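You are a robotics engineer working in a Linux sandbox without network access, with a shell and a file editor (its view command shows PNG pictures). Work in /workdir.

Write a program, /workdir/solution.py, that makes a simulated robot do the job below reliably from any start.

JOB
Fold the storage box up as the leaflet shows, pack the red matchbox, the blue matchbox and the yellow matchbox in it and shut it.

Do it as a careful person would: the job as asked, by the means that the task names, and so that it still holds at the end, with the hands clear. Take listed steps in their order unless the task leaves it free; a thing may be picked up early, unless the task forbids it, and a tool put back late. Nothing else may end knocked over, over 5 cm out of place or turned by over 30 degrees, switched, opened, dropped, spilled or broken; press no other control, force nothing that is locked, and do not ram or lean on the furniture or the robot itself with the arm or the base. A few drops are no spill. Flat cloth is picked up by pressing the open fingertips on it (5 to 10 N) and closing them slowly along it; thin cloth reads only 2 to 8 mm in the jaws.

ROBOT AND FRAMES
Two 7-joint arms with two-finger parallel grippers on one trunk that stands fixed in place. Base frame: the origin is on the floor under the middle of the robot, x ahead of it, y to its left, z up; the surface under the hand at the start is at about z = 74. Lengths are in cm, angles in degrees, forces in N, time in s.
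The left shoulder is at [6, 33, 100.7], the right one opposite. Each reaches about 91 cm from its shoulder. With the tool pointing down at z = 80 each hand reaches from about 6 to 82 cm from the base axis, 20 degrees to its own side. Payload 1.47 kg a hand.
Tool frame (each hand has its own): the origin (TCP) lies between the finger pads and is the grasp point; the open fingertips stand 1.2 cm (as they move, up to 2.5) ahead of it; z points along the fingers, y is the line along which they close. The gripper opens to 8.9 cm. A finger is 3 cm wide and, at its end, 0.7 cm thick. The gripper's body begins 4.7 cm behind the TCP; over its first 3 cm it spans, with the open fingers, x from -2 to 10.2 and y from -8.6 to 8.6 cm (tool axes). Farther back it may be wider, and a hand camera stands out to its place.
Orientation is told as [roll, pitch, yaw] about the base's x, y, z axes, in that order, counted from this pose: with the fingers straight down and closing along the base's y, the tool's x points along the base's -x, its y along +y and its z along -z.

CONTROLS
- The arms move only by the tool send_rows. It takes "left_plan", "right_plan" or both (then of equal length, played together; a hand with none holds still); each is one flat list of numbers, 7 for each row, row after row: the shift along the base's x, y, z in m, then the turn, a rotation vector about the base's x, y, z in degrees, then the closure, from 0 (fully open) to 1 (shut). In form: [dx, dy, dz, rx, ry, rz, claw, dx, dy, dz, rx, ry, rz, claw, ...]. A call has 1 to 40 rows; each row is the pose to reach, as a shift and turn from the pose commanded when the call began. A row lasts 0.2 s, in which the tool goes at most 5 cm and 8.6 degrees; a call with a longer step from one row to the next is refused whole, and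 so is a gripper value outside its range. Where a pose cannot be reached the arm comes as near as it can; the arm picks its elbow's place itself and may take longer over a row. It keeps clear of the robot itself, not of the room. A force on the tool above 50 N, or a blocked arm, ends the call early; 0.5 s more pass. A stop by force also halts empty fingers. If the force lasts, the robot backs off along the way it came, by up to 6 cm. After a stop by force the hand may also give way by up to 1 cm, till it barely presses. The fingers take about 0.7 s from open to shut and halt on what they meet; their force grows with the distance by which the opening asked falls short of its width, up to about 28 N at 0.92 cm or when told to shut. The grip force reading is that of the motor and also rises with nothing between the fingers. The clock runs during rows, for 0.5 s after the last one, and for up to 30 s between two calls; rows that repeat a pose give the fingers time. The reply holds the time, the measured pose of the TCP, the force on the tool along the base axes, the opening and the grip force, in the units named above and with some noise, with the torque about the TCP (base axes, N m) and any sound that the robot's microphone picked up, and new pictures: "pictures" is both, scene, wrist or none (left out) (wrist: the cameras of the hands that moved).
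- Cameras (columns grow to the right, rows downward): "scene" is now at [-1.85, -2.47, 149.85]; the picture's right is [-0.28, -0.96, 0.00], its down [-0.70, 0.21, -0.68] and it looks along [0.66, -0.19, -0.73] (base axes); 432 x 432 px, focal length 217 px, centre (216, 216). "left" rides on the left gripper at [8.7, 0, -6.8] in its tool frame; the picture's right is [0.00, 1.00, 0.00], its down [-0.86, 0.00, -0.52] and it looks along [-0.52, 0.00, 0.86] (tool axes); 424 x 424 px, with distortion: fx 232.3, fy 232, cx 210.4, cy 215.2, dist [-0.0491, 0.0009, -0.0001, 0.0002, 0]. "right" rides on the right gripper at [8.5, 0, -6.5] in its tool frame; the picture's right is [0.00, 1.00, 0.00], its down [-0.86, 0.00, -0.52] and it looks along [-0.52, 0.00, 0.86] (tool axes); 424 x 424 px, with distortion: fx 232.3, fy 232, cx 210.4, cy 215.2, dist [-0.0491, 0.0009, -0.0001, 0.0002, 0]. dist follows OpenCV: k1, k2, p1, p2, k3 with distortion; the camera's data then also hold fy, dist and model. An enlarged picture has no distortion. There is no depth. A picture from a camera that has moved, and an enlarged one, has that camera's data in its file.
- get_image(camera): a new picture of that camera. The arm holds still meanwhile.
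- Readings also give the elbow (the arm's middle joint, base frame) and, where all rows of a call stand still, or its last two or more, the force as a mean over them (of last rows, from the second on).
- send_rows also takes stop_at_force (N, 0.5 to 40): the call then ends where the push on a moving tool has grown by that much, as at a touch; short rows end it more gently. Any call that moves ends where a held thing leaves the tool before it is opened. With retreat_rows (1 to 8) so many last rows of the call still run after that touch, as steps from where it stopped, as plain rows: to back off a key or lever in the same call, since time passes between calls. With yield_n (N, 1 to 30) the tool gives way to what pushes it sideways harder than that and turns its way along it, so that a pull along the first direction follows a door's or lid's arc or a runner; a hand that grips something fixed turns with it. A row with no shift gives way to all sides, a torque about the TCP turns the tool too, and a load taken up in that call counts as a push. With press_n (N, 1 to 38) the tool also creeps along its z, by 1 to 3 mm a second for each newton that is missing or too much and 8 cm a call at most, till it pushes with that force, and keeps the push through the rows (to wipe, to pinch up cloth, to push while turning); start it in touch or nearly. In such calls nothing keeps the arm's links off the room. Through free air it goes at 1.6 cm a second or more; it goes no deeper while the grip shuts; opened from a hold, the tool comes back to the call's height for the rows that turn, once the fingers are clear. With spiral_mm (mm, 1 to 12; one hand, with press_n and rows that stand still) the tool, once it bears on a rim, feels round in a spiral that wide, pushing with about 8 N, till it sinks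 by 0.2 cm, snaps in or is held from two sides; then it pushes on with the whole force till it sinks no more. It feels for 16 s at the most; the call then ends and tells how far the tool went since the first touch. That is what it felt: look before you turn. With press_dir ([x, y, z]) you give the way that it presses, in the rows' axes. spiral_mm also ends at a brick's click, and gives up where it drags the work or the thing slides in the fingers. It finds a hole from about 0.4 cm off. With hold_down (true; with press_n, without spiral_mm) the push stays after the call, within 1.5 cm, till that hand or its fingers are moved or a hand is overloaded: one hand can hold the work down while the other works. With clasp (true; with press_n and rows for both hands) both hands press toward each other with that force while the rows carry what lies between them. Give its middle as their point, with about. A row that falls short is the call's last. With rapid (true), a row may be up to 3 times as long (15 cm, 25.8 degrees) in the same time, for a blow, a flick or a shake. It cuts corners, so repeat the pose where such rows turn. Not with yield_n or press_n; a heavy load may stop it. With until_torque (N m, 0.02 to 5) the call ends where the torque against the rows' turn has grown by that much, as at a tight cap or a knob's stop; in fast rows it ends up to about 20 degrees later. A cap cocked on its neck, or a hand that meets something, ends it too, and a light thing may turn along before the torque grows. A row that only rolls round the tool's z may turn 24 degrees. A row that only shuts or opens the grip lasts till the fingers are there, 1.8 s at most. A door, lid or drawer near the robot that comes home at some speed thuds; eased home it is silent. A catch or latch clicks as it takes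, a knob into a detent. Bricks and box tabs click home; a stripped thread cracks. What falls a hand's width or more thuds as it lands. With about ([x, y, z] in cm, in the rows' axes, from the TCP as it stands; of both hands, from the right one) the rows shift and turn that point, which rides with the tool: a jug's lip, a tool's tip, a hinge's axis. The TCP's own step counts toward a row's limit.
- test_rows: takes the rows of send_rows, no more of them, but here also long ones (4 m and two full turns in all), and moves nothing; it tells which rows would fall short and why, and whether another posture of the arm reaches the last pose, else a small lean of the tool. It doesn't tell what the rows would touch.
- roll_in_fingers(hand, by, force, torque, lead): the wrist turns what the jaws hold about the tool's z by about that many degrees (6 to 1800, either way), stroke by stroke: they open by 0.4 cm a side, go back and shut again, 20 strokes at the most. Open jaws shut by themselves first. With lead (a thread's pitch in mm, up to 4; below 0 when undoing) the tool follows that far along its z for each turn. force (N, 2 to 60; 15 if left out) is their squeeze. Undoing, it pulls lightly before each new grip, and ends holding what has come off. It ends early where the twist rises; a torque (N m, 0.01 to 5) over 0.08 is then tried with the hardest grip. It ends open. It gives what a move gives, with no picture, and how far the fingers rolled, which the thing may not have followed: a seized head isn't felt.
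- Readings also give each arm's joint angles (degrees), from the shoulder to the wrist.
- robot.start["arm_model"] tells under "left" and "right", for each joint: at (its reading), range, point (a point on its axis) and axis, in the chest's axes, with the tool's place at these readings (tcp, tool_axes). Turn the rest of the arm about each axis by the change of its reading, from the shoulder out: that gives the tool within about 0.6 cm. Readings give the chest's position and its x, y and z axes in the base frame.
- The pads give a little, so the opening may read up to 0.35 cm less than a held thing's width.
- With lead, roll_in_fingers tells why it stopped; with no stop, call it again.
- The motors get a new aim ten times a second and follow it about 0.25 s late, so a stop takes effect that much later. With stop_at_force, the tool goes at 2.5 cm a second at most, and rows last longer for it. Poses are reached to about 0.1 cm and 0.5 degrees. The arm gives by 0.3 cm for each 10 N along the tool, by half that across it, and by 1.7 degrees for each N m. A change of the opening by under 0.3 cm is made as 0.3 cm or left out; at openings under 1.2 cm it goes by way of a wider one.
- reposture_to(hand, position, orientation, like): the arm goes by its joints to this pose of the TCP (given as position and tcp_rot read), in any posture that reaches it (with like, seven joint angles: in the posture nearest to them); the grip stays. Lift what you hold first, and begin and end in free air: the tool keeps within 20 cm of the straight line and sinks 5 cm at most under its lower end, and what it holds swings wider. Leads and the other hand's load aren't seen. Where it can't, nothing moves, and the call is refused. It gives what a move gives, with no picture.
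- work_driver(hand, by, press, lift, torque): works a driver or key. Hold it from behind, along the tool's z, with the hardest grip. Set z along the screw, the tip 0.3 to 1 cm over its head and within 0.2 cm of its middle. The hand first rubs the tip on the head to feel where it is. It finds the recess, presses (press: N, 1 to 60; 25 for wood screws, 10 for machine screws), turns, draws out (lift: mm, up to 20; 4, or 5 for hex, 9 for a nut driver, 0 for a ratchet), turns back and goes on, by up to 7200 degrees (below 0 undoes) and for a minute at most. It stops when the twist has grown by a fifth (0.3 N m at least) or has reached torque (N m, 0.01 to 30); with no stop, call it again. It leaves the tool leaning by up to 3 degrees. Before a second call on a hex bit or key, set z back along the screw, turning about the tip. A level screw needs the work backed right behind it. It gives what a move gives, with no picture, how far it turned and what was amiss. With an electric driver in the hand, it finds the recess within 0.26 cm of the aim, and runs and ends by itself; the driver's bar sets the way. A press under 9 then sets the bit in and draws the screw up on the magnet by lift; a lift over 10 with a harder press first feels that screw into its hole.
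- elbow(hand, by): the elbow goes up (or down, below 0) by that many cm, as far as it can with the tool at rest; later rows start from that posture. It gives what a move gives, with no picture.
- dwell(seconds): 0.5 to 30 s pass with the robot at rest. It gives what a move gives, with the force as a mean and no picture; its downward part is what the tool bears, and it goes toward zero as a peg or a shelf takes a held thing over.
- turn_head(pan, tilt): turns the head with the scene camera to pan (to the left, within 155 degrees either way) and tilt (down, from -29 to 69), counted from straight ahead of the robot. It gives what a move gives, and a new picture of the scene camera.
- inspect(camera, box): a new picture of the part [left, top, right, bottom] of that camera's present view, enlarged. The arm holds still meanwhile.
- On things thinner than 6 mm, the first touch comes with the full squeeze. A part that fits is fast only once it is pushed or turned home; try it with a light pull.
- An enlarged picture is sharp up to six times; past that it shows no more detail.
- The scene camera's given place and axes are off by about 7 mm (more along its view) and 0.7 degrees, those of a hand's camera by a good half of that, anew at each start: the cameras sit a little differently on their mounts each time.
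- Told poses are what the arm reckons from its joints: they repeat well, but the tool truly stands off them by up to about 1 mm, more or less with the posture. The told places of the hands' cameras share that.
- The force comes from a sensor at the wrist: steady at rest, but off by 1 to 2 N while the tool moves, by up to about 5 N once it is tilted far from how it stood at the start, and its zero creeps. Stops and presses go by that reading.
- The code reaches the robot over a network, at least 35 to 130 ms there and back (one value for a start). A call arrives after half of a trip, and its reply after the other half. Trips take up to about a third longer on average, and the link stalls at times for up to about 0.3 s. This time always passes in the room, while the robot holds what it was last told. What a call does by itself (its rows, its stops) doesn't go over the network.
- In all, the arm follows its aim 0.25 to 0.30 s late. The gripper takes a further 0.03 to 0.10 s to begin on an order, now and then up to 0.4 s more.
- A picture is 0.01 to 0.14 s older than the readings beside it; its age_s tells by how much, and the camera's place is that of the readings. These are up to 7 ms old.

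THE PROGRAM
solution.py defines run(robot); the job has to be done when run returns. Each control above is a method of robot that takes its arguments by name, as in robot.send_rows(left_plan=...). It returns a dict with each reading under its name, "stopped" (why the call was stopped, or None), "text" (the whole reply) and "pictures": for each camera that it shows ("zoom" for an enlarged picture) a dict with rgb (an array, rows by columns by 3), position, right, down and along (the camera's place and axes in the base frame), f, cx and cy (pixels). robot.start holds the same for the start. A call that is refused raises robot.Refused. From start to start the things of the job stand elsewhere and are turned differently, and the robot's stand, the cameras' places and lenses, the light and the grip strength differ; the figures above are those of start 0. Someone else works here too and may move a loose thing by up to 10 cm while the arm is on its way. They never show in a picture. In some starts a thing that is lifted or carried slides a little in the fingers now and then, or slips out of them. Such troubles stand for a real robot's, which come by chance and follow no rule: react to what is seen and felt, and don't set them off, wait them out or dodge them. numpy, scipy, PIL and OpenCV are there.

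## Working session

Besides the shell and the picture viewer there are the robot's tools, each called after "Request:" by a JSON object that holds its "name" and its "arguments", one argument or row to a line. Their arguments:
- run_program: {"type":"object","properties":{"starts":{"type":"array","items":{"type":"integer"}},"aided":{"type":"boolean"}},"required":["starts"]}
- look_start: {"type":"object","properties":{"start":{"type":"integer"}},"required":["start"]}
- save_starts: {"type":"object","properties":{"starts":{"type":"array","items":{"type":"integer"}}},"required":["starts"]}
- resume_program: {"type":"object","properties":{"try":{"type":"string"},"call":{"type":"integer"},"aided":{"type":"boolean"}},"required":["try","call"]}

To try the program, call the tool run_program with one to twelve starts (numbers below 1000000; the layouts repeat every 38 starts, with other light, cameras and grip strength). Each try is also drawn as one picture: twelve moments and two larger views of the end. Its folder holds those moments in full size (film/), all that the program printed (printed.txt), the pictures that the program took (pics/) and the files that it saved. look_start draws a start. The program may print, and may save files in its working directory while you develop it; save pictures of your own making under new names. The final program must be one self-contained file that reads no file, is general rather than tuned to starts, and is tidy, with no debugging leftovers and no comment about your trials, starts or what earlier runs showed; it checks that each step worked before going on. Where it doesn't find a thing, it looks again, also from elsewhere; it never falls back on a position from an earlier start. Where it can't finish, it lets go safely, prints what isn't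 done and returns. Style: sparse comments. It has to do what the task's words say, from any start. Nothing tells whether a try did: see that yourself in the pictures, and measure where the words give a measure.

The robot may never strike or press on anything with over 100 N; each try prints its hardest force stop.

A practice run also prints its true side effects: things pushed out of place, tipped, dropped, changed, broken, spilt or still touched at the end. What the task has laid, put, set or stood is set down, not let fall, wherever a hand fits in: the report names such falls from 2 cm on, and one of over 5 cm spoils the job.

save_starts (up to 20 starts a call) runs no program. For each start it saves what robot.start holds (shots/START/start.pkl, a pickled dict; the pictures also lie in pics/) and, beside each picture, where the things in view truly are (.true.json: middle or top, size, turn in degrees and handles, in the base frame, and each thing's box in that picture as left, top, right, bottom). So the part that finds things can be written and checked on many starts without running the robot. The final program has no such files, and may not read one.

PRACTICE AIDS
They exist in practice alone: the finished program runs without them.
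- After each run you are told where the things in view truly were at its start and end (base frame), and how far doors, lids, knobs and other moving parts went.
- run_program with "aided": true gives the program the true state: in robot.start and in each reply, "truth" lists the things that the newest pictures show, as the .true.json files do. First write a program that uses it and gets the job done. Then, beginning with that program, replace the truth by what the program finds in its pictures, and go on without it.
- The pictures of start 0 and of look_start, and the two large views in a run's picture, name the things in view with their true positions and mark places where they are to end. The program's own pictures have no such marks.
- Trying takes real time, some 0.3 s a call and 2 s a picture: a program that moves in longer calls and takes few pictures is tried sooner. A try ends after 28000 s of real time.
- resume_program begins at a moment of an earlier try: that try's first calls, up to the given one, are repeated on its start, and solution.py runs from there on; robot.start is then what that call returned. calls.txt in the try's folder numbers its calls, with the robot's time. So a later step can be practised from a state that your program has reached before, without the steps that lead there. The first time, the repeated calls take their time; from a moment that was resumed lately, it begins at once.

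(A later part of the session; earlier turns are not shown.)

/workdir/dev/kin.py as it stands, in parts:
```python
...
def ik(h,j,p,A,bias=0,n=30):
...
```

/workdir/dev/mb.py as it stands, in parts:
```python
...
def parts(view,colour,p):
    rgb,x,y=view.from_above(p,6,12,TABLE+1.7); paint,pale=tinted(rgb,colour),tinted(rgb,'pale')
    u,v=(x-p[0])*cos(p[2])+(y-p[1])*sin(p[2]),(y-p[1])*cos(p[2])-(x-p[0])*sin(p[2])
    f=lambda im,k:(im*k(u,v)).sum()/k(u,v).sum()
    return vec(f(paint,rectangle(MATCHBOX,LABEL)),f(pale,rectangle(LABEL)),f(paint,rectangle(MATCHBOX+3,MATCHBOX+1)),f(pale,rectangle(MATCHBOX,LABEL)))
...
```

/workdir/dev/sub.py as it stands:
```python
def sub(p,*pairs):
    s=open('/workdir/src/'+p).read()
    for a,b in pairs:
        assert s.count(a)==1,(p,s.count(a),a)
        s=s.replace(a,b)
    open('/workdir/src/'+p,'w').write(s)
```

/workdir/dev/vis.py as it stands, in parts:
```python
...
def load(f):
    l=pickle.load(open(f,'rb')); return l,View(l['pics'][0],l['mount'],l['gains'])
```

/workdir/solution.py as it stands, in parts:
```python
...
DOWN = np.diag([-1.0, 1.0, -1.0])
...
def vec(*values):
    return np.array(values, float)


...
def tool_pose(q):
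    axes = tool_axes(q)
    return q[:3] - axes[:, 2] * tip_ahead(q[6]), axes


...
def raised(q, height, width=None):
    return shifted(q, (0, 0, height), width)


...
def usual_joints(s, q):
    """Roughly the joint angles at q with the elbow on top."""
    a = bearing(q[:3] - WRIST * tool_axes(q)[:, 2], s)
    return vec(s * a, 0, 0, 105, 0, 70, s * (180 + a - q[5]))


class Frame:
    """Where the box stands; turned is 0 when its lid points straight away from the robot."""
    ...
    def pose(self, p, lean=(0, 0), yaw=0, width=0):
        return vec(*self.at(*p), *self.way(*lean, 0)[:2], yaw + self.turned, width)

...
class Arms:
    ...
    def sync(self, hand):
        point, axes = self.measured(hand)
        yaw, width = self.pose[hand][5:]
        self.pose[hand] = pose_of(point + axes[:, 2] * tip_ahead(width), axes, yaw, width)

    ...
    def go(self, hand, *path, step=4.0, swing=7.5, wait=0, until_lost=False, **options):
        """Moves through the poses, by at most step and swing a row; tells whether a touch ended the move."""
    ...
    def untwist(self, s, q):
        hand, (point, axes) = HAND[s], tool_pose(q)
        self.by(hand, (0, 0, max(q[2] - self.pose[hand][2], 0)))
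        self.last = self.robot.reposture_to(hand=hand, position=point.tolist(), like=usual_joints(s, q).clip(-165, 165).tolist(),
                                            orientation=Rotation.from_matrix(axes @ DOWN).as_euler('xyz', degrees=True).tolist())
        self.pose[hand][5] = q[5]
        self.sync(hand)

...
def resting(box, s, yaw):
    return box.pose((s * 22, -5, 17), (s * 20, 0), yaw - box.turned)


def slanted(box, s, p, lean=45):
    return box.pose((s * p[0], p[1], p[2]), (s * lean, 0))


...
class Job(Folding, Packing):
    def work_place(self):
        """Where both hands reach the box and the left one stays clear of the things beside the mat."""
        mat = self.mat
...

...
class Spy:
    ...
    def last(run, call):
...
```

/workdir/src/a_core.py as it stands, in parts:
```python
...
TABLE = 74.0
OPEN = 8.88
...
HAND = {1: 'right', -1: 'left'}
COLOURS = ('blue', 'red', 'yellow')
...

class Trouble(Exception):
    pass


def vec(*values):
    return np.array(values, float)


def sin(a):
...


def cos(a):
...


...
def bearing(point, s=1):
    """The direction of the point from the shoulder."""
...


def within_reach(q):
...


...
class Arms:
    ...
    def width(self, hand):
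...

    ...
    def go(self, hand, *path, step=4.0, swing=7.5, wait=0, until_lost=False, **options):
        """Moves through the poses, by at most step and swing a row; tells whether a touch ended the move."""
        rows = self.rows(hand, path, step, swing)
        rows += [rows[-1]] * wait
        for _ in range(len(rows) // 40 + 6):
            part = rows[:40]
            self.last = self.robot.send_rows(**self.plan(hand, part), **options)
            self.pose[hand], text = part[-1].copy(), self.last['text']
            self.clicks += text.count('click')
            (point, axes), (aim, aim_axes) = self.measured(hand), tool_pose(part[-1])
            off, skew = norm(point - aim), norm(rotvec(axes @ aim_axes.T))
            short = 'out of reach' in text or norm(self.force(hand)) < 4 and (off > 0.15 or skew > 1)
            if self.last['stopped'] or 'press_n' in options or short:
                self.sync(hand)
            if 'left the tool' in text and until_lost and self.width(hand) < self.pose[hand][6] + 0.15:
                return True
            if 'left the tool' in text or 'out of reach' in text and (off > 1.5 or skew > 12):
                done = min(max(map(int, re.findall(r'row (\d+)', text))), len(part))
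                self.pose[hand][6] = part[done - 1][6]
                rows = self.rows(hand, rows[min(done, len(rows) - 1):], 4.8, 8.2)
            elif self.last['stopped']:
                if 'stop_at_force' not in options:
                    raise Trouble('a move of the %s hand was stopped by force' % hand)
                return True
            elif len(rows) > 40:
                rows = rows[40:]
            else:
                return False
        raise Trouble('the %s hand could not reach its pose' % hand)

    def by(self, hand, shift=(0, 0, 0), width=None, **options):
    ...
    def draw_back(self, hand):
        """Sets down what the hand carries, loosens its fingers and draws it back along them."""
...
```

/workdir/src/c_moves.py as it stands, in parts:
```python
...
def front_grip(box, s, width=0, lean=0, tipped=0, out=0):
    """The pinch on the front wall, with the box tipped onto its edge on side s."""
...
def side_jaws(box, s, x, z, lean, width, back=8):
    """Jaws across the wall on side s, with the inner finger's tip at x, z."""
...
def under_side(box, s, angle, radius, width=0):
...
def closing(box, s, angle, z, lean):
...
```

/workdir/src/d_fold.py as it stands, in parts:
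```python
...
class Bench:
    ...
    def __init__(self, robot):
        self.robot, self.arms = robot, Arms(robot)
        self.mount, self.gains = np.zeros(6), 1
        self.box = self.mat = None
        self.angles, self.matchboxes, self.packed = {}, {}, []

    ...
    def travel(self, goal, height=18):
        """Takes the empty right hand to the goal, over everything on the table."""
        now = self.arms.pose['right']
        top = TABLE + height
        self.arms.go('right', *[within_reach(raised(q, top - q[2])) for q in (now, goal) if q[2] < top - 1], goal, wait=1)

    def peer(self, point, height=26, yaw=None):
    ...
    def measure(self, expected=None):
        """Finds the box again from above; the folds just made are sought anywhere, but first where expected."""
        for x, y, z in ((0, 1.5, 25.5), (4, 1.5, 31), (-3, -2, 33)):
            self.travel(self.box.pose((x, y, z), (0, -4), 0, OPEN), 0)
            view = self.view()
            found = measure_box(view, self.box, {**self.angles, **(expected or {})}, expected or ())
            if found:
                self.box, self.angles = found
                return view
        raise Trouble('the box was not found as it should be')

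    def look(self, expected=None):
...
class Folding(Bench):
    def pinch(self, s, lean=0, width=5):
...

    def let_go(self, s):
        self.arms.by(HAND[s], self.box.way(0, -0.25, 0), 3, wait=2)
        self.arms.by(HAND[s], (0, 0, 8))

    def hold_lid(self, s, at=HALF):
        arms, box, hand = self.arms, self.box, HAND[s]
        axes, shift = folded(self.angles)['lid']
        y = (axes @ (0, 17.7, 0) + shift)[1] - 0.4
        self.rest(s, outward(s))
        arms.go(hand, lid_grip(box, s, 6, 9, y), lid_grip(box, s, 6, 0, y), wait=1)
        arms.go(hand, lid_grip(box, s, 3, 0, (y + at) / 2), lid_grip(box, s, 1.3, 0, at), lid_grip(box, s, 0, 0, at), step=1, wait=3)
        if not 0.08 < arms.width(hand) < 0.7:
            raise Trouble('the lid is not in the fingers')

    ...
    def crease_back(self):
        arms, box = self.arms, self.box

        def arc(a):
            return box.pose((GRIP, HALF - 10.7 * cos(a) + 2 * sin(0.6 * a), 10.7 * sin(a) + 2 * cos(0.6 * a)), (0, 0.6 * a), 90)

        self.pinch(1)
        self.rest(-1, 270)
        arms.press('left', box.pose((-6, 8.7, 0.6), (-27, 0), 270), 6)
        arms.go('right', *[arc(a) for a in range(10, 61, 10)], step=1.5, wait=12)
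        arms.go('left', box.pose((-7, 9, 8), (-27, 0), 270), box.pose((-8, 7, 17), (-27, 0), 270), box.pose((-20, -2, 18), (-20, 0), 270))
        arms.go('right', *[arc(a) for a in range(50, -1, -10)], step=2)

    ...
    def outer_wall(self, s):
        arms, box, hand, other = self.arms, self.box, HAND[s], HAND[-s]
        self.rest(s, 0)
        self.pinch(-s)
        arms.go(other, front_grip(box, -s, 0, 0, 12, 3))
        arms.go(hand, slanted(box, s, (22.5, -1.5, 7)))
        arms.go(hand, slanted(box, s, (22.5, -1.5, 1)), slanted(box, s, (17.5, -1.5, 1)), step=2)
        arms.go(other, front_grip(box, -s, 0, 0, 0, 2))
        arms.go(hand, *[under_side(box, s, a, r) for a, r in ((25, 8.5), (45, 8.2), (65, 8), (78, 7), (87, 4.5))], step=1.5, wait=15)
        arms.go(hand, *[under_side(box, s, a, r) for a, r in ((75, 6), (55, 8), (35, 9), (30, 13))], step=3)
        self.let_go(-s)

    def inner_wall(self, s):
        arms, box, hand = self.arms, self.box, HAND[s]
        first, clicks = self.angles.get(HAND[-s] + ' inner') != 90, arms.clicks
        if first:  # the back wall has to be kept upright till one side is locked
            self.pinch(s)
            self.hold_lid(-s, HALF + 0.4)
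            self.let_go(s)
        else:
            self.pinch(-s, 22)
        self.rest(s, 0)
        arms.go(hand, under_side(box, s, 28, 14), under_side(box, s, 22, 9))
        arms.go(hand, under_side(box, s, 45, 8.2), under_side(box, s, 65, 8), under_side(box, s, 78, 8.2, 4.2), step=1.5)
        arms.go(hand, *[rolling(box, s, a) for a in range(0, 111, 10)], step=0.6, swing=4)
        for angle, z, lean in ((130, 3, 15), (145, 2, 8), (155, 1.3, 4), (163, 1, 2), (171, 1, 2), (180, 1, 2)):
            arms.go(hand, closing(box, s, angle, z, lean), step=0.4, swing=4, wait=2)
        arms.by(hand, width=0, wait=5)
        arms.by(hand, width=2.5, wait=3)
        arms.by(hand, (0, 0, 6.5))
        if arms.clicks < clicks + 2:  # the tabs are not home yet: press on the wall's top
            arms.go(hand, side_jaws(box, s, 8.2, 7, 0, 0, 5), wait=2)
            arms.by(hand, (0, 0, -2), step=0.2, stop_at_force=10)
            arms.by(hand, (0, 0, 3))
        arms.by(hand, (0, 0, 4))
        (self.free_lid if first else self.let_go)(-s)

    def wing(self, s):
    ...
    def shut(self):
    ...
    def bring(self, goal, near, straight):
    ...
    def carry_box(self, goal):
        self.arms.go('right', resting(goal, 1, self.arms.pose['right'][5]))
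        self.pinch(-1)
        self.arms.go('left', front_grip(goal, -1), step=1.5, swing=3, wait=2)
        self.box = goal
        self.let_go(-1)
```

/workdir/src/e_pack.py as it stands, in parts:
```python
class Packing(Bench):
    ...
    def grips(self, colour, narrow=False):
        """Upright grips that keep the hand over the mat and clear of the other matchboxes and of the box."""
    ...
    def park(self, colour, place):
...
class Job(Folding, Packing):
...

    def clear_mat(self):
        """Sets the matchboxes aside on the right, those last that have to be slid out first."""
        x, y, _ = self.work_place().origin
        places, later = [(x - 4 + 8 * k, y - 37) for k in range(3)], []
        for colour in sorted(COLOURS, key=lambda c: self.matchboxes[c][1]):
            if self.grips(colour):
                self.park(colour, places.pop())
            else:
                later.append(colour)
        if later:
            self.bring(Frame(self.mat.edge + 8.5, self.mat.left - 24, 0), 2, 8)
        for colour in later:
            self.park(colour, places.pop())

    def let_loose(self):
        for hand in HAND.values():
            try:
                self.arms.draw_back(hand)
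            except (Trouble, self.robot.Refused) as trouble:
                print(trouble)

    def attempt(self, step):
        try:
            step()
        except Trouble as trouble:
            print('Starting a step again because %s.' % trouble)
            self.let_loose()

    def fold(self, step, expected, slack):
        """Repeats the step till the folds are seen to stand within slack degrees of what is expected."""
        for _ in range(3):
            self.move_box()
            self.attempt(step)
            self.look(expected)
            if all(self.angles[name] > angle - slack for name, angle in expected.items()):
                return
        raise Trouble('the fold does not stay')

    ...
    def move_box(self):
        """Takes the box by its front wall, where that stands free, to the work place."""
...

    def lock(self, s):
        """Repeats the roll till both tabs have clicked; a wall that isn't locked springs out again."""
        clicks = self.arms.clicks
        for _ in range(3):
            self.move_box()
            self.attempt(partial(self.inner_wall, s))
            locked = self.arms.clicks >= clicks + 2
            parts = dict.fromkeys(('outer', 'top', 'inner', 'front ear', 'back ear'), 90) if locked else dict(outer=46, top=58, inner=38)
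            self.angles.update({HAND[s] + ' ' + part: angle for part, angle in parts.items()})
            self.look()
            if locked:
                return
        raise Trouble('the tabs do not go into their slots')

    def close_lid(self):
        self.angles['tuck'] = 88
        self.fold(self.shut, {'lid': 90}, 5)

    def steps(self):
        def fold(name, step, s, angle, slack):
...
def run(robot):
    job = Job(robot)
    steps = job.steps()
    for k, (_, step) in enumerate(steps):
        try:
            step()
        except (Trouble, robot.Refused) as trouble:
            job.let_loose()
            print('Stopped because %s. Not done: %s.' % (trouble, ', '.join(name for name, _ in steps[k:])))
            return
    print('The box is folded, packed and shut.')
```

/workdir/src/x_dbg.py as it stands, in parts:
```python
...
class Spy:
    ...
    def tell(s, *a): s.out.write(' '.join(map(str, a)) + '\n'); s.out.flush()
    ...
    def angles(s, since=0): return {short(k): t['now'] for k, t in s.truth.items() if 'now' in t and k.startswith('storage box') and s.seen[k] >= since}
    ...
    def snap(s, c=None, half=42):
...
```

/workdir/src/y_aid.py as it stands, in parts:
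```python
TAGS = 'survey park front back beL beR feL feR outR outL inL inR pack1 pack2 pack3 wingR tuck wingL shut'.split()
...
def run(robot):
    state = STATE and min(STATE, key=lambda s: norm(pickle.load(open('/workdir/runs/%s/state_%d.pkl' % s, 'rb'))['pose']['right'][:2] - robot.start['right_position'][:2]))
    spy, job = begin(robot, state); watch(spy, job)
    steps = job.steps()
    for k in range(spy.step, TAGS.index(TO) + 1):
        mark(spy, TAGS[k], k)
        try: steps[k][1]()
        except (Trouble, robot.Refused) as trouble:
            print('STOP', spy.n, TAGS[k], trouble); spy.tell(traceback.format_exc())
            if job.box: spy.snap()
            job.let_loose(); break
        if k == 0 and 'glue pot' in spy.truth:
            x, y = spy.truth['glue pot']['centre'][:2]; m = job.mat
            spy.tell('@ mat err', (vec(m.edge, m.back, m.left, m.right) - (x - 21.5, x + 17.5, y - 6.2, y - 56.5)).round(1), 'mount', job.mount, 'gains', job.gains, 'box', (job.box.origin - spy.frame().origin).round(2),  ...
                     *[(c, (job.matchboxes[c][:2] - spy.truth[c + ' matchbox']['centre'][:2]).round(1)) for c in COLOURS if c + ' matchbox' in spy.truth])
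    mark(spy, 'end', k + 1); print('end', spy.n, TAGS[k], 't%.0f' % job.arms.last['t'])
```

```bash
cd /workdir; cat > dev/e25.py <<'EOF'
from kin import *
import solution as S
from solution import *
class A: pass
def rows(start,path):
    a=Arms.__new__(Arms); a.pose={'left':start}; return a.rows('left',path,4.0,7.5)
for edge in (22,27,37,42,47):
  for shift in (-5,0,5):
    job=Job.__new__(Job); job.mat=SimpleNamespace(edge=edge,left=shift-4.7); box=job.work_place()
    rest=resting(box,-1,box.turned); top=raised(rest,12)
    j0,_=ik('left',usual_joints(-1,top),*tool_pose(top),bias=.5,n=80)
    out=[]
    for name,path in (('old',[slanted(box,-1,(22.5,-1.5,7))]),('new',[slanted(box,-1,(22.5,-1.5,7),15),slanted(box,-1,(22.5,-1.5,7))])):
      for d in (-12,0,12):
        j=j0+(d,0,-d,0,0,0,0)
        for q in rows(top,[rest]+path+[slanted(box,-1,(22.5,-1.5,1))]): j,e=ik('left',j,*tool_pose(q))
        out.append('%s %4.0f %3.0f'%(name if d==-12 else '',j[0],j[1]))
    print(edge,shift,j0.round(),' '.join(out))
EOF
python dev/e25.py
```

```text
22 -5 [  65.  -13.    0.  123.    4.   50. -102.] old   65  18    76  19    88  20 new   -6  64    51  19    60  18
22 0 [  65.  -13.    0.  123.    4.   50. -102.] old   65  18    76  19    88  20 new   -6  64    51  19    60  18
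22 5 [  65.  -13.    0.  123.    4.   50. -102.] old   65  18    76  19    88  20 new   -6  64    51  19    60  18
27 -5 [  65.  -13.    0.  123.    5.   50. -103.] old   64  18    75  19    87  20 new   -6  64    49  19    59  18
27 0 [  65.  -13.    0.  123.    5.   50. -103.] old   64  18    75  19    87  20 new   -6  64    49  19    59  18
27 5 [  65.  -13.    0.  123.    5.   50. -103.] old   64  18    75  19    87  20 new   -6  64    49  19    59  18
37 -5 [  51.   -6.    0.  116.   12.   54. -125.] old   32  24    43  23    55  23 new    7  31    24  25    38  23
37 0 [  50.   -8.    0.  117.   12.   54. -126.] old   34  22    45  22    56  22 new    9  28    25  23    39  22
37 5 [  50.   -8.    0.  117.   12.   54. -126.] old   34  22    45  22    56  22 new    9  28    25  23    39  22
42 -5 [  45.    1.    0.  108.   14.   57. -134.] old   16  31    29  28    40  28 new  -12  48    12  32    28  29
42 0 [  43.   -3.    0.  112.   15.   57. -136.] old   19  27    31  26    42  26 new   -3  34    15  28    29  26
42 5 [  43.   -3.    0.  112.   15.   57. -136.] old   19  27    31  26    42  26 new   -3  34    15  28    29  26
47 -5 [  40.    9.    0.   97.   16.   60. -141.] old    6  39    19  35    30  34 new   -6  45     8  38    22  35
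47 0 [  36.    3.    0.  104.   17.   61. -145.] old    8  33    20  31    31  30 new   -7  38     8  33    21  31
47 5 [  36.    3.    0.  104.   17.   61. -145.] old    8  33    20  31    31  30 new   -7  38     8  33    21  31
```

```bash
cd /workdir; cat > src/t3.py <<'EOF'
def run(robot):
    job = Job(robot); arms = job.arms
    arms.untwist(-1, vec(32, 20, 106, 0, 0, 0, 0))
    for edge, shift in ((22, 0), (37, -5), (37, 0), (42, 0)):
        job.mat = SimpleNamespace(edge=edge, left=shift - 4.7); box = job.work_place()
        rest = resting(box, -1, box.turned); top = raised(rest, 12); goal = slanted(box, -1, (22.5, -1.5, 7))
        for name, path in (('old', [goal]), ('new', [slanted(box, -1, (22.5, -1.5, 7), 20), goal])):
            out = []
            for d in (-15, 0, 15):
                point, axes = tool_pose(top)
                arms.last = robot.reposture_to(hand='left', position=point.tolist(), like=(usual_joints(-1, top) + (d, 0, -d, 0, 0, 0, 0)).clip(-165, 165).tolist(),
                    orientation=Rotation.from_matrix(axes @ DOWN).as_euler('xyz', degrees=True).tolist())
                arms.pose['left'][5] = top[5]; arms.sync('left')
                arms.go('left', rest); a = vec(*arms.last['left_joint angles'])[:3].round()
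                arms.go('left', *path); out.append('%s>%s' % (a.astype(int), vec(*arms.last['left_joint angles'])[[0, 1, 2, 5]].round().astype(int)))
                arms.go('left', rest)
            print(edge, shift, name, *out)
EOF
cat src/[a-e]*_*.py src/t3.py > solution.py
```

```text
(no output)
```

Request:
{"name": "run_program", "arguments": {
  "starts": [12],
  "aided": true
}}

```text
start 12: the program ran to its end; ended at 186 s after 98 calls; force stops 0; side effects: none; picture: runs/064_start12/film.png
truly, at the start (base frame, cm): storage box middle [61.6, -31.0, 74.1], turned -59.0 degrees; red matchbox middle [83.1, 0.9, 74.8], turned -63.0 degrees; storage box inside top [61.9, -30.8, 74.2], turned -59.0 degrees; blue matchbox middle [81.0, -47.5, 74.8], turned -180.0 degrees; yellow matchbox middle [62.0, -1.3, 74.8], turned 162.0 degrees; storage box front wall middle [54.7, -35.2, 74.1], turned to 0.0 degrees (shut 90.0, open 0.0); storage box right front ear middle [60.3, -44.2, 74.1], turned to -0.0 degrees (shut 90.0, open 0.0); yellow little drawer middle [61.0, 15.5, 79.2], turned 0.0 degrees; short paste brush middle [69.4, 6.5, 83.6], turned -90.0 degrees; storage box left front ear middle [49.3, -25.9, 74.1], turned to -0.0 degrees (shut 90.0, open 0.0); storage box right outer wall middle [67.4, -40.7, 74.1], turned to -0.0 degrees (shut 90.0, open 0.0); storage box left outer wall middle [55.8, -21.3, 74.1], turned to -0.0 degrees (shut 90.0, open 0.0); glue pot middle [68.5, 6.5, 77.3], turned -90.0 degrees; storage box right wall top middle [68.9, -43.2, 74.1], turned to 0.0 degrees (shut 90.0, open 0.0); storage box left inner wall middle [52.8, -16.4, 74.1], turned to 0.0 degrees (shut 90.0, open 0.0); storage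 box left wall top middle [54.3, -18.8, 74.1], turned to 0.0 degrees (shut 90.0, open 0.0)
truly, at the end (base frame, cm): storage box middle [61.6, -31.0, 74.1], turned -59.0 degrees; red matchbox middle [83.1, 0.9, 74.8], turned -63.0 degrees; storage box inside top [61.9, -30.8, 74.2], turned -59.0 degrees; blue matchbox middle [81.0, -47.5, 74.8], turned -180.0 degrees; yellow matchbox middle [62.0, -1.3, 74.8], turned 162.0 degrees; storage box left inner wall middle [52.8, -16.4, 74.1], turned to 0.0 degrees (shut 90.0, open 0.0); storage box front wall middle [54.7, -35.2, 74.1], turned to 0.0 degrees (shut 90.0, open 0.0); storage box left wall top middle [54.3, -18.8, 74.1], turned to 0.0 degrees (shut 90.0, open 0.0); storage box right front ear middle [60.3, -44.2, 74.1], turned to -0.0 degrees (shut 90.0, open 0.0); storage box left front ear middle [49.3, -25.9, 74.1], turned to -0.0 degrees (shut 90.0, open 0.0); storage box left outer wall middle [55.8, -21.3, 74.1], turned to -0.0 degrees (shut 90.0, open 0.0); storage box left back ear middle [62.8, -17.8, 74.1], turned to 0.0 degrees (shut 90.0, open 0.0); storage box right outer wall middle [67.4, -40.7, 74.1], turned to -0.0 degrees (shut 90.0, open 0.0); short paste brush middle [69.4, 6.5, 83.6], turned -90.0 degrees; yellow little drawer middle [61.0, 15.5, 79.2], turned 0.0 degrees; storage box right wall top middle [68.9, -43.2, 74.1], turned to 0.0 degrees (shut 90.0, open 0.0)
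truly, parts that move: storage box front wall turns from 90 (shut) to 0 (open) degrees: 0 at the start, 0 to 0 on the way, 0 at the end; storage box right front ear turns from 90 (shut) to 0 (open) degrees: -0 at the start, -0 to -0 on the way, -0 at the end; storage box left front ear turns from 90 (shut) to 0 (open) degrees: -0 at the start, -0 to -0 on the way, -0 at the end; storage box right outer wall turns from 90 (shut) to 0 (open) degrees: -0 at the start, -0 to -0 on the way, -0 at the end; storage box left outer wall turns from 90 (shut) to 0 (open) degrees: -0 at the start, -0 to -0 on the way, -0 at the end; storage box right wall top turns from 90 (shut) to 0 (open) degrees: 0 at the start, 0 to 0 on the way, 0 at the end; storage box left inner wall turns from 90 (shut) to 0 (open) degrees: 0 at the start, 0 to 0 on the way, 0 at the end; storage box left wall top turns from 90 (shut) to 0 (open) degrees: 0 at the start, 0 to 0 on the way, 0 at the end
22 0 old [33 -6 32]>[ -9  40  75 -36] [46 -6 20]>[ -9  40  74 -36] [61 -5  4]>[ -9  40  75 -37]
22 0 new [34 -6 32]>[ -5  31  67 -32] [46 -6 20]>[ -9  38  74 -35] [61 -5  4]>[-10  43  77 -37]
37 -5 old [26  0 26]>[-22  38  63 -15] [35  0 17]>[-22  38  62 -14] [52  0  0]>[-22  38  61 -15]
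37 -5 new [27  0 25]>[-24  42  74 -15] [36  0 16]>[-24  42  75 -16] [54  0 -2]>[-24  42  75 -16]
37 0 old [35 -1 16]>[-28  43  76 -15] [36 -1 16]>[-27  42  76 -15] [50 -1  1]>[-27  40  71 -14]
37 0 new [35 -1 17]>[-27  42  76 -15] [35 -1 16]>[-27  42  76 -15] [50 -1  1]>[-26  38  64 -14]
42 0 old [40  3  4]>[-33  46  65  -3] [50  3 -6]>[-32  45  64  -3] [ 55   3 -11]>[-32  45  64  -3]
42 0 new [39  3  5]>[-30  42  70  -3] [52  3 -9]>[-30  42  70  -2] [53  3 -9]>[-30  41  69  -2]
```

```bash
cd /workdir; python - <<'EOF'
import pickle,glob
for f in ('060_start19','057_start19'):
  for s in sorted(glob.glob('runs/%s/state_*.pkl'%f)):
    d=pickle.load(open(s,'rb'))
    if d['step']==9: print(s,d['box'])
EOF
grep "^@.*outR" runs/060_start19/trace.txt | cut -c1-80
cat > src/t3.py <<'EOF'
def run(robot):
    job = Job(robot); arms = job.arms
    arms.untwist(-1, vec(32, 20, 106, 0, 0, 0, 0))
    for x, y, t in [(x, -29.9, 10) for x in (40, 41, 42, 43, 44)] + [(43, -31, 10), (43, -29, 8), (38, -32, 14), (36, -33, 17)]:
        box = Frame(x, y, t)
        rest = resting(box, -1, box.turned); top = raised(rest, 12); goal = slanted(box, -1, (22.5, -1.5, 7))
        out = []
        for name, path in (('old', [goal]), ('new', [slanted(box, -1, (22.5, -1.5, 7), 20), goal])):
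                point, axes = tool_pose(top)
                arms.last = robot.reposture_to(hand='left', position=point.tolist(), like=(usual_joints(-1, top) + (-15, 0, 15, 0, 0, 0, 0)).clip(-165, 165).tolist(),
                    orientation=Rotation.from_matrix(axes @ DOWN).as_euler('xyz', degrees=True).tolist())
                arms.pose['left'][5] = top[5]; arms.sync('left')
                arms.go('left', rest); a = vec(*arms.last['left_joint angles'])[:3].round()
                try: arms.go('left', *path)
                except Trouble: pass
                out.append('%s %s>%s' % (name, a.astype(int), vec(*arms.last['left_joint angles'])[[0, 1, 2, 5]].round().astype(int)))
                arms.go('left', rest)
        print(x, y, t, *out)
EOF
cat src/[a-e]*_*.py src/t3.py > solution.py
```

```text
runs/060_start19/state_262.pkl ('F', np.float64(43.386917865955404), np.float64(-29.628235424913846), np.float64(9.759609305048173))
runs/057_start19/state_241.pkl ('F', np.float64(44.29685331417844), np.float64(-29.04991144580114), np.float64(12.916646989623022))
@ 261 outR box [ 43.4 -29.6] 10 err [-0.1  0.2] -0 FW=93/? BW=80/77 LBE=88/84 RB
```

Request:
{"name": "run_program", "arguments": {
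  "starts": [12],
  "aided": true
}}

```text
start 12: the program ran to its end; ended at 142 s after 74 calls; force stops 0; side effects: none; picture: runs/065_start12/film.png
truly, at the start (base frame, cm): storage box middle [61.6, -31.0, 74.1], turned -59.0 degrees; red matchbox middle [83.1, 0.9, 74.8], turned -63.0 degrees; storage box inside top [61.9, -30.8, 74.2], turned -59.0 degrees; blue matchbox middle [81.0, -47.5, 74.8], turned -180.0 degrees; yellow matchbox middle [62.0, -1.3, 74.8], turned 162.0 degrees; storage box front wall middle [54.7, -35.2, 74.1], turned to 0.0 degrees (shut 90.0, open 0.0); storage box right front ear middle [60.3, -44.2, 74.1], turned to -0.0 degrees (shut 90.0, open 0.0); yellow little drawer middle [61.0, 15.5, 79.2], turned 0.0 degrees; short paste brush middle [69.4, 6.5, 83.6], turned -90.0 degrees; storage box left front ear middle [49.3, -25.9, 74.1], turned to -0.0 degrees (shut 90.0, open 0.0); storage box right outer wall middle [67.4, -40.7, 74.1], turned to -0.0 degrees (shut 90.0, open 0.0); storage box left outer wall middle [55.8, -21.3, 74.1], turned to -0.0 degrees (shut 90.0, open 0.0); glue pot middle [68.5, 6.5, 77.3], turned -90.0 degrees; storage box right wall top middle [68.9, -43.2, 74.1], turned to 0.0 degrees (shut 90.0, open 0.0); storage box left inner wall middle [52.8, -16.4, 74.1], turned to 0.0 degrees (shut 90.0, open 0.0); storage box left wall top middle [54.3, -18.8, 74.1], turned to 0.0 degrees (shut 90.0, open 0.0)
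truly, at the end (base frame, cm): storage box middle [61.6, -31.0, 74.1], turned -59.0 degrees; red matchbox middle [83.1, 0.9, 74.8], turned -63.0 degrees; storage box inside top [61.9, -30.8, 74.2], turned -59.0 degrees; blue matchbox middle [81.0, -47.5, 74.8], turned -180.0 degrees; yellow matchbox middle [62.0, -1.3, 74.8], turned 162.0 degrees; storage box front wall middle [54.7, -35.2, 74.1], turned to 0.0 degrees (shut 90.0, open 0.0); storage box right front ear middle [60.3, -44.2, 74.1], turned to -0.0 degrees (shut 90.0, open 0.0); storage box left front ear middle [49.3, -25.9, 74.1], turned to -0.0 degrees (shut 90.0, open 0.0); storage box right outer wall middle [67.4, -40.7, 74.1], turned to -0.0 degrees (shut 90.0, open 0.0); storage box left outer wall middle [55.8, -21.3, 74.1], turned to -0.0 degrees (shut 90.0, open 0.0); storage box right wall top middle [68.9, -43.2, 74.1], turned to 0.0 degrees (shut 90.0, open 0.0); storage box left wall top middle [54.3, -18.8, 74.1], turned to 0.0 degrees (shut 90.0, open 0.0); storage box right inner wall middle [70.4, -45.7, 74.1], turned to 0.0 degrees (shut 90.0, open 0.0); storage box left inner wall middle [52.8, -16.4, 74.1], turned to 0.0 degrees (shut 90.0, open 0.0); storage box back wall middle [68.5, -26.9, 74.1], turned to -0.0 degrees (shut 90.0, open 0.0); storage box right back ear middle [73.9, -36.1, 74.1], turned to 0.0 degrees (shut 90.0, open 0.0)
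truly, parts that move: storage box front wall turns from 90 (shut) to 0 (open) degrees: 0 at the start, 0 to 0 on the way, 0 at the end; storage box right front ear turns from 90 (shut) to 0 (open) degrees: -0 at the start, -0 to -0 on the way, -0 at the end; storage box left front ear turns from 90 (shut) to 0 (open) degrees: -0 at the start, -0 to -0 on the way, -0 at the end; storage box right outer wall turns from 90 (shut) to 0 (open) degrees: -0 at the start, -0 to -0 on the way, -0 at the end; storage box left outer wall turns from 90 (shut) to 0 (open) degrees: -0 at the start, -0 to -0 on the way, -0 at the end; storage box right wall top turns from 90 (shut) to 0 (open) degrees: 0 at the start, 0 to 0 on the way, 0 at the end; storage box left inner wall turns from 90 (shut) to 0 (open) degrees: 0 at the start, 0 to 0 on the way, 0 at the end; storage box left wall top turns from 90 (shut) to 0 (open) degrees: 0 at the start, 0 to 0 on the way, 0 at the end
40 -29.9 10 old [48 -6  8]>[ 156  -36 -111  -20] new [48 -6  8]>[-24  35  69 -20]
41 -29.9 10 old [39 -5 16]>[ 156  -36 -113  -20] new [40 -5 16]>[-27  44  80 -22]
42 -29.9 10 old [37 -4 17]>[ 156  -36 -112  -18] new [39 -4 16]>[-26  43  79 -19]
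43 -29.9 10 old [37 -3 16]>[ 155  -37 -114  -16] new [38 -3 16]>[-27  43  78 -18]
44 -29.9 10 old [36 -2 17]>[-27  43  77 -16] new [36 -2 16]>[-26  43  76 -16]
43 -31 10 old [28 -1 26]>[-22  39  70 -17] new [27 -1 27]>[-24  43  76 -18]
43 -29 8 old [42 -3 10]>[ 151  -39 -112  -13] new [43 -4  9]>[-29  38  67 -13]
38 -32 14 old [34 -6 28]>[-15  45  79 -35] new [34 -6 29]>[-13  38  74 -31]
36 -33 17 old [36 -6 31]>[ -2  34  70 -37] new [37 -6 30]>[  9  23  53 -34]
```

```bash
cd /workdir; cat dev/sub.py; grep -h -A1 "back t" runs/060_start13/trace.txt | head -24 | cut -c1-170; grep -h "wingL" runs/060_start15/trace.txt | head -3 | cut -c1-150; python - <<'EOF'
import pickle,numpy as np
np.set_printoptions(precision=0,suppress=True,linewidth=200)
for j in pickle.load(open('runs/060_start15/joints.pkl','rb')):
    if j[2]=='left' and j[1]=='wingL': print(j[0],np.array(j[3]),'elb',np.array(j[4]),'tip',j[5])
EOF
```

```text
def sub(p,*pairs):
    s=open('/workdir/src/'+p).read()
    for a,b in pairs:
        assert s.count(a)==1,(p,s.count(a),a)
        s=s.replace(a,b)
    open('/workdir/src/'+p,'w').write(s)
# 142 back t295
143 back t296 r tip[34.2 -1.3 17.1] F[-0.3  0.5  0. ] w0.00  
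144 back t297 l tip[-21.9  -4.9  17.1] F[ 1.4 -0.7 -0.6] w0.00  
145 back t298 l tip[-21.9  -5.   17.1] F[ 1.5 -0.4 -1.1] w0.00  
146 back t301 l tip[-3.8 -5.7  2. ] F[ 0.2 -0.2 -0.2] w5.00  
147 back t303 l tip[-3.8 -5.4  2. ] F[-0.2 -0.2  1.3] w0.20 FW=90 
148 back t306 l tip[ 8.8 -5.8  2.1] F[0.2 0.  2. ] w0.20 x=49.1 y=-27.8 yaw=8 
149 back t307 l tip[-3.8 -5.6  2. ] F[-0.  -0.1 -0.1] w3.00 FW=84 
150 back t309 l tip[-3.8 -5.5 10.1] F[ 0.1 -0.6  0.3] w3.00  
151 back t310 l tip[-22.  -5.  17.] F[ 1.  -0.6 -0.4] w0.00  
152 back t311 r tip[22.  -4.9 17. ] F[0.2 0.4 0.1] w0.00  
153 back t314 r tip[-0.   1.6 25.5] F[-0.  -0.1 -0.1] w8.88  
@ 154 back box [ 48.8 -27.8] 8 err [-0.2 -0.1] -0 FW=89/84
155 back t316 r tip[22.  -4.8 17. ] F[ 0.2  0.4 -0.1] w0.00  
156 back t317 r tip[22.  -5.1 16.9] F[-0.  -0.1  0. ] w0.00  
157 back t320 r tip[21.9 -5.1 17. ] F[ 0.2  0.5 -0.3] w0.00  
158 back t323 r tip[ 3.8 -5.9  1.9] F[0.1 0.3 0.1] w4.96  
159 back t325 r tip[ 3.8 -5.4  2. ] F[ 0.3 -0.2  0.3] w0.20 FW=90 x=48.7 
160 back t326 l tip[-22.1  -5.   17. ] F[ 1.5 -0.4 -0.9] w0.00  
161 back t327 l tip[-22.1  -5.   17. ] F[ 1.2 -0.7 -0.9] w0.00  
162 back t329 l tip[-6.   8.7  3.6] F[ 1.4 -0.5 -0.7] w0.00  
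163 back t331 l tip[-6.   8.7  1.4] F[ 1.6 -0.5 -0.7] w0.00  
164 back t332 l tip[-6.   8.7  0.8] F[ 1.5 -0.5  0. ] w0.00  stopped in row 4 (left hand): touch
165 back t333 l tip[-6.   8.8  0.8] F[-1.5 -2.8  7.2] w0.00  
# 529 wingL t1000
530 wingL t1001 l tip[-22.  -5.  17.] F[ 0.   0.5 -0.2] w0.00  
531 wingL t1002 l tip[-22.1  -5.   28.9] F[ 0.1  0.7 -0.7] w0.00  
530 [ 76.  -5. -10. 136.   4.  30. 168.] elb [  8.  31. 130.] tip [ 26. -13.  91.]
531 [ 78. -13. -11. 123.  -0.  50. 173.] elb [  7.  35. 130.] tip [ 26. -13. 103.]
533 [  64.   -5.    2.  136.    5.   30. -101.] elb [  7.  31. 130.] tip [ 26. -13.  91.]
538 [  -3.   51.   62.  131.   15.  -30. -152.] elb [ 31.  29. 117.] tip [ 42. -19.  83.]
539 [  15.   50.   55.  121.   21.  -31. -149.] elb [ 28.  22. 117.] tip [ 38. -27.  83.]
541 [  -8.   42.   70.  144.   18.  -35. -146.] elb [ 28.  31. 121.] tip [ 35. -17.  86.]
544 [ -12.  -22.   76.  134.   40.   37. -126.] elb [ -2.  26. 128.] tip [ 26. -13.  91.]
545 [  -6.  -29.   60.  121.   37.   59. -123.] elb [ -5.  27. 128.] tip [ 26. -13. 103.]
547 [ 56.  -6.  10. 136.   6.  30.  17.] elb [  6.  31. 130.] tip [ 25. -13.  91.]
```

```bash
cd /workdir; cp -r src dev/src_060; python - <<'EOF'
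import sys; sys.path.insert(0,'dev')
from sub import sub
sub('a_core.py',
("""class Trouble(Exception):
    pass
""","""class Trouble(Exception):
    pass


class OutOfReach(Trouble):
    pass
"""),
("raise Trouble('the %s hand could not reach its pose' % hand)","raise OutOfReach('the %s hand could not reach its pose' % hand)"))
sub('d_fold.py',
("self.angles, self.matchboxes, self.packed = {}, {}, []","self.angles, self.matchboxes = {}, {}\n        self.parked, self.packed, self.locked = [], [], []"),
("""        now = self.arms.pose['right']
        top = TABLE + height
        self.arms.go('right', *[within_reach(raised(q, top - q[2])) for q in (now, goal) if q[2] < top - 1], goal, wait=1)
""","""        arms, top = self.arms, TABLE + height
        try:
            arms.go('right', *[within_reach(raised(q, top - q[2])) for q in (arms.pose['right'], goal) if q[2] < top - 1], goal, wait=1)
        except OutOfReach:
            arms.untwist(1, within_reach(raised(goal, max(TABLE + 30 - goal[2], 0))))
            arms.go('right', goal, wait=1)
"""),
("""        for x, y, z in ((0, 1.5, 25.5), (4, 1.5, 31), (-3, -2, 33)):
            self.travel(self.box.pose((x, y, z), (0, -4), 0, OPEN), 0)
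""","""        yaw = max(bearing(self.box.origin) + 22 - self.box.turned, 0)
        for x, y, z in ((0, -7, 25.5), (4, -7, 31), (-3, -10.5, 33)):
            self.travel(self.box.pose((x - 8.5 * sin(yaw), y + 8.5 * cos(yaw), z), (0, -4), yaw, OPEN), 0)
"""),
("""    def let_go(self, s):
""","""    def guide(self, s, *path, **options):
        \"\"\"Moves the hand that pinches the front wall.\"\"\"
        if self.arms.go(HAND[s], *path, until_lost=True, **options) or self.arms.width(HAND[s]) < 0.08:
            raise Trouble('the front wall slipped out of the fingers')

    def let_go(self, s):
"""),
("arms.go('right', *[arc(a) for a in range(10, 61, 10)], step=1.5, wait=12)","self.guide(1, *[arc(a) for a in range(10, 61, 10)], step=1.5, wait=12)"),
("arms.go('right', *[arc(a) for a in range(50, -1, -10)], step=2)","self.guide(1, *[arc(a) for a in range(50, -1, -10)], step=2)"),
("""        arms, box, hand, other = self.arms, self.box, HAND[s], HAND[-s]
        self.rest(s, 0)
        self.pinch(-s)
        arms.go(other, front_grip(box, -s, 0, 0, 12, 3))
        arms.go(hand, slanted(box, s, (22.5, -1.5, 7)))
""","""        arms, box, hand = self.arms, self.box, HAND[s]
        self.rest(s, 0)
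        self.pinch(-s)
        self.guide(-s, front_grip(box, -s, 0, 0, 12, 3))
        arms.go(hand, slanted(box, s, (22.5, -1.5, 7), 20), slanted(box, s, (22.5, -1.5, 7)))
"""),
("arms.go(other, front_grip(box, -s, 0, 0, 0, 2))","self.guide(-s, front_grip(box, -s, 0, 0, 0, 2))"),
("self.arms.go('left', front_grip(goal, -1), step=1.5, swing=3, wait=2)","self.guide(-1, front_grip(goal, -1), step=1.5, swing=3, wait=2)"),
("first, clicks = self.angles.get(HAND[-s] + ' inner') != 90, arms.clicks","first = not self.locked"),
("arms.go(hand, under_side(box, s, 28, 14), under_side(box, s, 22, 9))","arms.go(hand, slanted(box, s, (22, -1.5, 7), 20), under_side(box, s, 28, 14), under_side(box, s, 22, 9))"),
("""(163, 1, 2), (171, 1, 2), (180, 1, 2)):
            arms.go(hand, closing(box, s, angle, z, lean), step=0.4, swing=4, wait=2)
        arms.by(hand, width=0, wait=5)
        arms.by(hand, width=2.5, wait=3)
        arms.by(hand, (0, 0, 6.5))
        if arms.clicks < clicks + 2:  # the tabs are not home yet: press on the wall's top
            arms.go(hand, side_jaws(box, s, 8.2, 7, 0, 0, 5), wait=2)
            arms.by(hand, (0, 0, -2), step=0.2, stop_at_force=10)
            arms.by(hand, (0, 0, 3))
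        arms.by(hand, (0, 0, 4))
        (self.free_lid if first else self.let_go)(-s)
""","""(163, 1, 2), (171, 1, 1), (180, 1, 0)):
            arms.go(hand, closing(box, s, angle, z, lean), step=0.4, swing=4, wait=2)
        self.seat_tabs(s)
        arms.by(hand, (0, 0, 4))
        (self.free_lid if first else self.let_go)(-s)

    def clicked(self):
        \"\"\"Whether both tabs of one more wall have been heard to go home.\"\"\"
        return self.arms.clicks >= 2 * len(self.locked) + 2

    def seat_tabs(self, s):
        \"\"\"Squeezes the double wall's foot over the slots and presses on its top, till the tabs click.\"\"\"
        arms, box, hand = self.arms, self.box, HAND[s]
        for lean in (None, -2, 0):
            if lean is not None:
                arms.go(hand, side_jaws(box, s, 7.1, 7.5, lean, 2.5), wait=2)
                if arms.by(hand, (0, 0, -6.3), step=0.5, stop_at_force=5):
                    return arms.by(hand, (0, 0, 4))
            arms.by(hand, width=0, wait=6)
            arms.by(hand, width=2.5, wait=3)
            arms.by(hand, (0, 0, 6.5))
            if not self.clicked():
                arms.go(hand, side_jaws(box, s, 8.2, 7, 0, 0, 5), wait=2)
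                arms.by(hand, (0, 0, -2), step=0.2, stop_at_force=10)
                arms.by(hand, (0, 0, 3))
            if self.clicked():
                return
"""))
s=open('src/e_pack.py').read()
a=s.index('    def clear_mat(self):'); b=s.index('    def fold(self, step')
s=s[:a]+'''    def clear_mat(self):
        """Sets the matchboxes aside on the right, those last that have to be slid out first."""
        x, y, _ = self.work_place().origin
        for sliding in (False, True):
            colours = sorted(set(COLOURS) - set(self.parked), key=lambda c: self.matchboxes[c][1])
            if sliding and colours:
                self.bring(Frame(self.mat.edge + 8.5, self.mat.left - 24, 0), 2, 8)
            for colour in colours:
                if sliding or self.grips(colour):
                    self.park(colour, (x + 12 - 8 * len(self.parked), y - 37))
                    self.parked.append(colour)

    def attempt(self, step):
        """Tells whether the step ran through; if not, both hands let go."""
        try:
            step()
            return True
        except (Trouble, self.robot.Refused) as trouble:
            print('Letting go because %s.' % trouble)
        for hand in HAND.values():
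            try:
                self.arms.draw_back(hand)
            except (Trouble, self.robot.Refused) as trouble:
                print('Not clear yet because %s.' % trouble)
        return False

    def persist(self, step):
        return self.attempt(step) or (self.mat is None or self.attempt(self.look)) and self.attempt(step)

'''+s[b:]
a=s.index('    def lock(self, s):'); b=s.index('    def close_lid')
s=s[:a]+'''    def lock(self, s):
        """Repeats the roll till both tabs have clicked; a wall that isn't locked may stand or spring out again."""
        def assume(**parts):
            self.angles.update({HAND[s] + ' ' + part.replace('_', ' '): angle for part, angle in parts.items()})

        for _ in range(3):
            if not self.clicked():
                self.move_box()
                self.attempt(partial(self.inner_wall, s))
            assume(outer=90, top=90, inner=90, front_ear=90, back_ear=90)
            if self.clicked():
                self.look()
                return self.locked.append(s)
            if not self.attempt(self.look):
                assume(outer=46, top=58, inner=38)
                self.look()
        raise Trouble('the tabs do not go into their slots')

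'''+s[b:]
a=s.index('    for k, (_, step) in enumerate(steps):')
s=s[:a]+'''    for k, (_, step) in enumerate(steps):
        if not job.persist(step):
            print('Not done: %s.' % ', '.join(name for name, _ in steps[k:]))
            return
    print('The box is folded, packed and shut.')
'''
open('src/e_pack.py','w').write(s)
sub('y_aid.py',("""        try: steps[k][1]()
        except (Trouble, robot.Refused) as trouble:
            print('STOP', spy.n, TAGS[k], trouble); spy.tell(traceback.format_exc())
            if job.box: spy.snap()
            job.let_loose(); break
""","""        if not job.persist(steps[k][1]):
            print('STOP', spy.n, TAGS[k])
            if job.box: spy.snap()
            break
"""),
("    steps = job.steps()\n","""    steps = job.steps(); attempt = job.attempt
    def logged(step):
        def inner():
            try: step()
            except (Trouble, robot.Refused): print('!', spy.n, spy.tag, end=' '); spy.tell('!!', traceback.format_exc()); raise
        return attempt(inner)
    job.attempt = logged; job.arms.clicks = 2 * len(job.locked)
"""))
EOF
grep -n "click" runs/060_*/trace.txt | grep -v "inL\|inR" | cut -c1-220 | head; grep -c "click" runs/060_*/trace.txt; grep -h "^!!.*click" runs/060_*/trace.txt | sed 's/.*heard/heard/' | sort | uniq -c
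```

```text
runs/060_start1/trace.txt:3
runs/060_start10/trace.txt:3
runs/060_start12/trace.txt:3
runs/060_start13/trace.txt:3
runs/060_start14/trace.txt:1
runs/060_start15/trace.txt:4
runs/060_start16/trace.txt:0
runs/060_start17/trace.txt:0
runs/060_start18/trace.txt:3
runs/060_start19/trace.txt:1
runs/060_start3/trace.txt:3
runs/060_start6/trace.txt:2
      8 heard: click, click
```

```bash
cd /workdir; python - <<'EOF'
import sys; sys.path.insert(0,'dev')
from sub import sub
sub('d_fold.py',
("self.parked, self.packed, self.locked = [], [], []","self.parked, self.packed = [], []"),
("first = not self.locked","first = self.angles.get(HAND[-s] + ' inner') != 90"),
("""        \"\"\"Whether both tabs of one more wall have been heard to go home.\"\"\"
        return self.arms.clicks >= 2 * len(self.locked) + 2
""","""        \"\"\"Whether both tabs of a wall have been heard to go home in this step.\"\"\"
        return self.arms.clicks >= 2
"""))
sub('e_pack.py',
("""                self.look()
                return self.locked.append(s)
""","""                return self.look()
"""),
("""    def persist(self, step):
""","""    def persist(self, step):
        \"\"\"Gives a step that fails a second go, after a new look at the box.\"\"\"
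        self.arms.clicks = 0
"""))
sub('y_aid.py',("; job.arms.clicks = 2 * len(job.locked)",""))
EOF
cat > src/t3.py <<'EOF'
def run(robot):
    class Rec:
        start, Refused, log = robot.start, robot.Refused, []
        def __getattr__(s, name):
            def call(**kw):
                if name == 'dwell': return job.arms.last
                r = getattr(robot, name)(**kw); s.log.append(r['left_joint angles']); return r
            return call
    rec = Rec(); job = Job(rec); arms = job.arms
    for n in ('pinch', 'hold_lid', 'let_go', 'free_lid', 'guide', 'seat_tabs'): setattr(job, n, lambda *a, **k: None)
    arms.untwist(-1, vec(32, 20, 106, 0, 0, 0, 0))
    frames = [(35, -33.5, 16), (36.5, -32.5, 13), (38, -32, 17), (42, -30, 10), (44, -30.5, 8), (45, -29, 12), (43, -31, 11), (41, -30, 8)]
    k = int(robot.start['pictures']['scene']['rgb'].sum()) % 2
    for x, y, t in frames:
        job.box = Frame(x, y, t); out = []
        for name, f in (('be', job.back_ear), ('fe', job.front_ear), ('out', job.outer_wall), ('in', job.inner_wall), ('wing', job.wing)):
            job.rest(-1, 270); rec.log.clear(); bad = ''
            try: f(-1); job.rest(-1)
            except Trouble as e: bad = ' BAD'; job.rest(-1)
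            a = np.array(rec.log)
            out.append('%s J1 %.0f..%.0f J2 %.0f J3 %.0f J7 %.0f%s' % (name, a[:, 0].min(), a[:, 0].max(), a[:, 1].min(), abs(a[:, 2]).max(), abs(a[:, 6]).max(), bad))
        print(x, y, t, ' | '.join(out))
EOF
cat src/[a-e]*_*.py src/t3.py > solution.py
```

```text
(no output)
```

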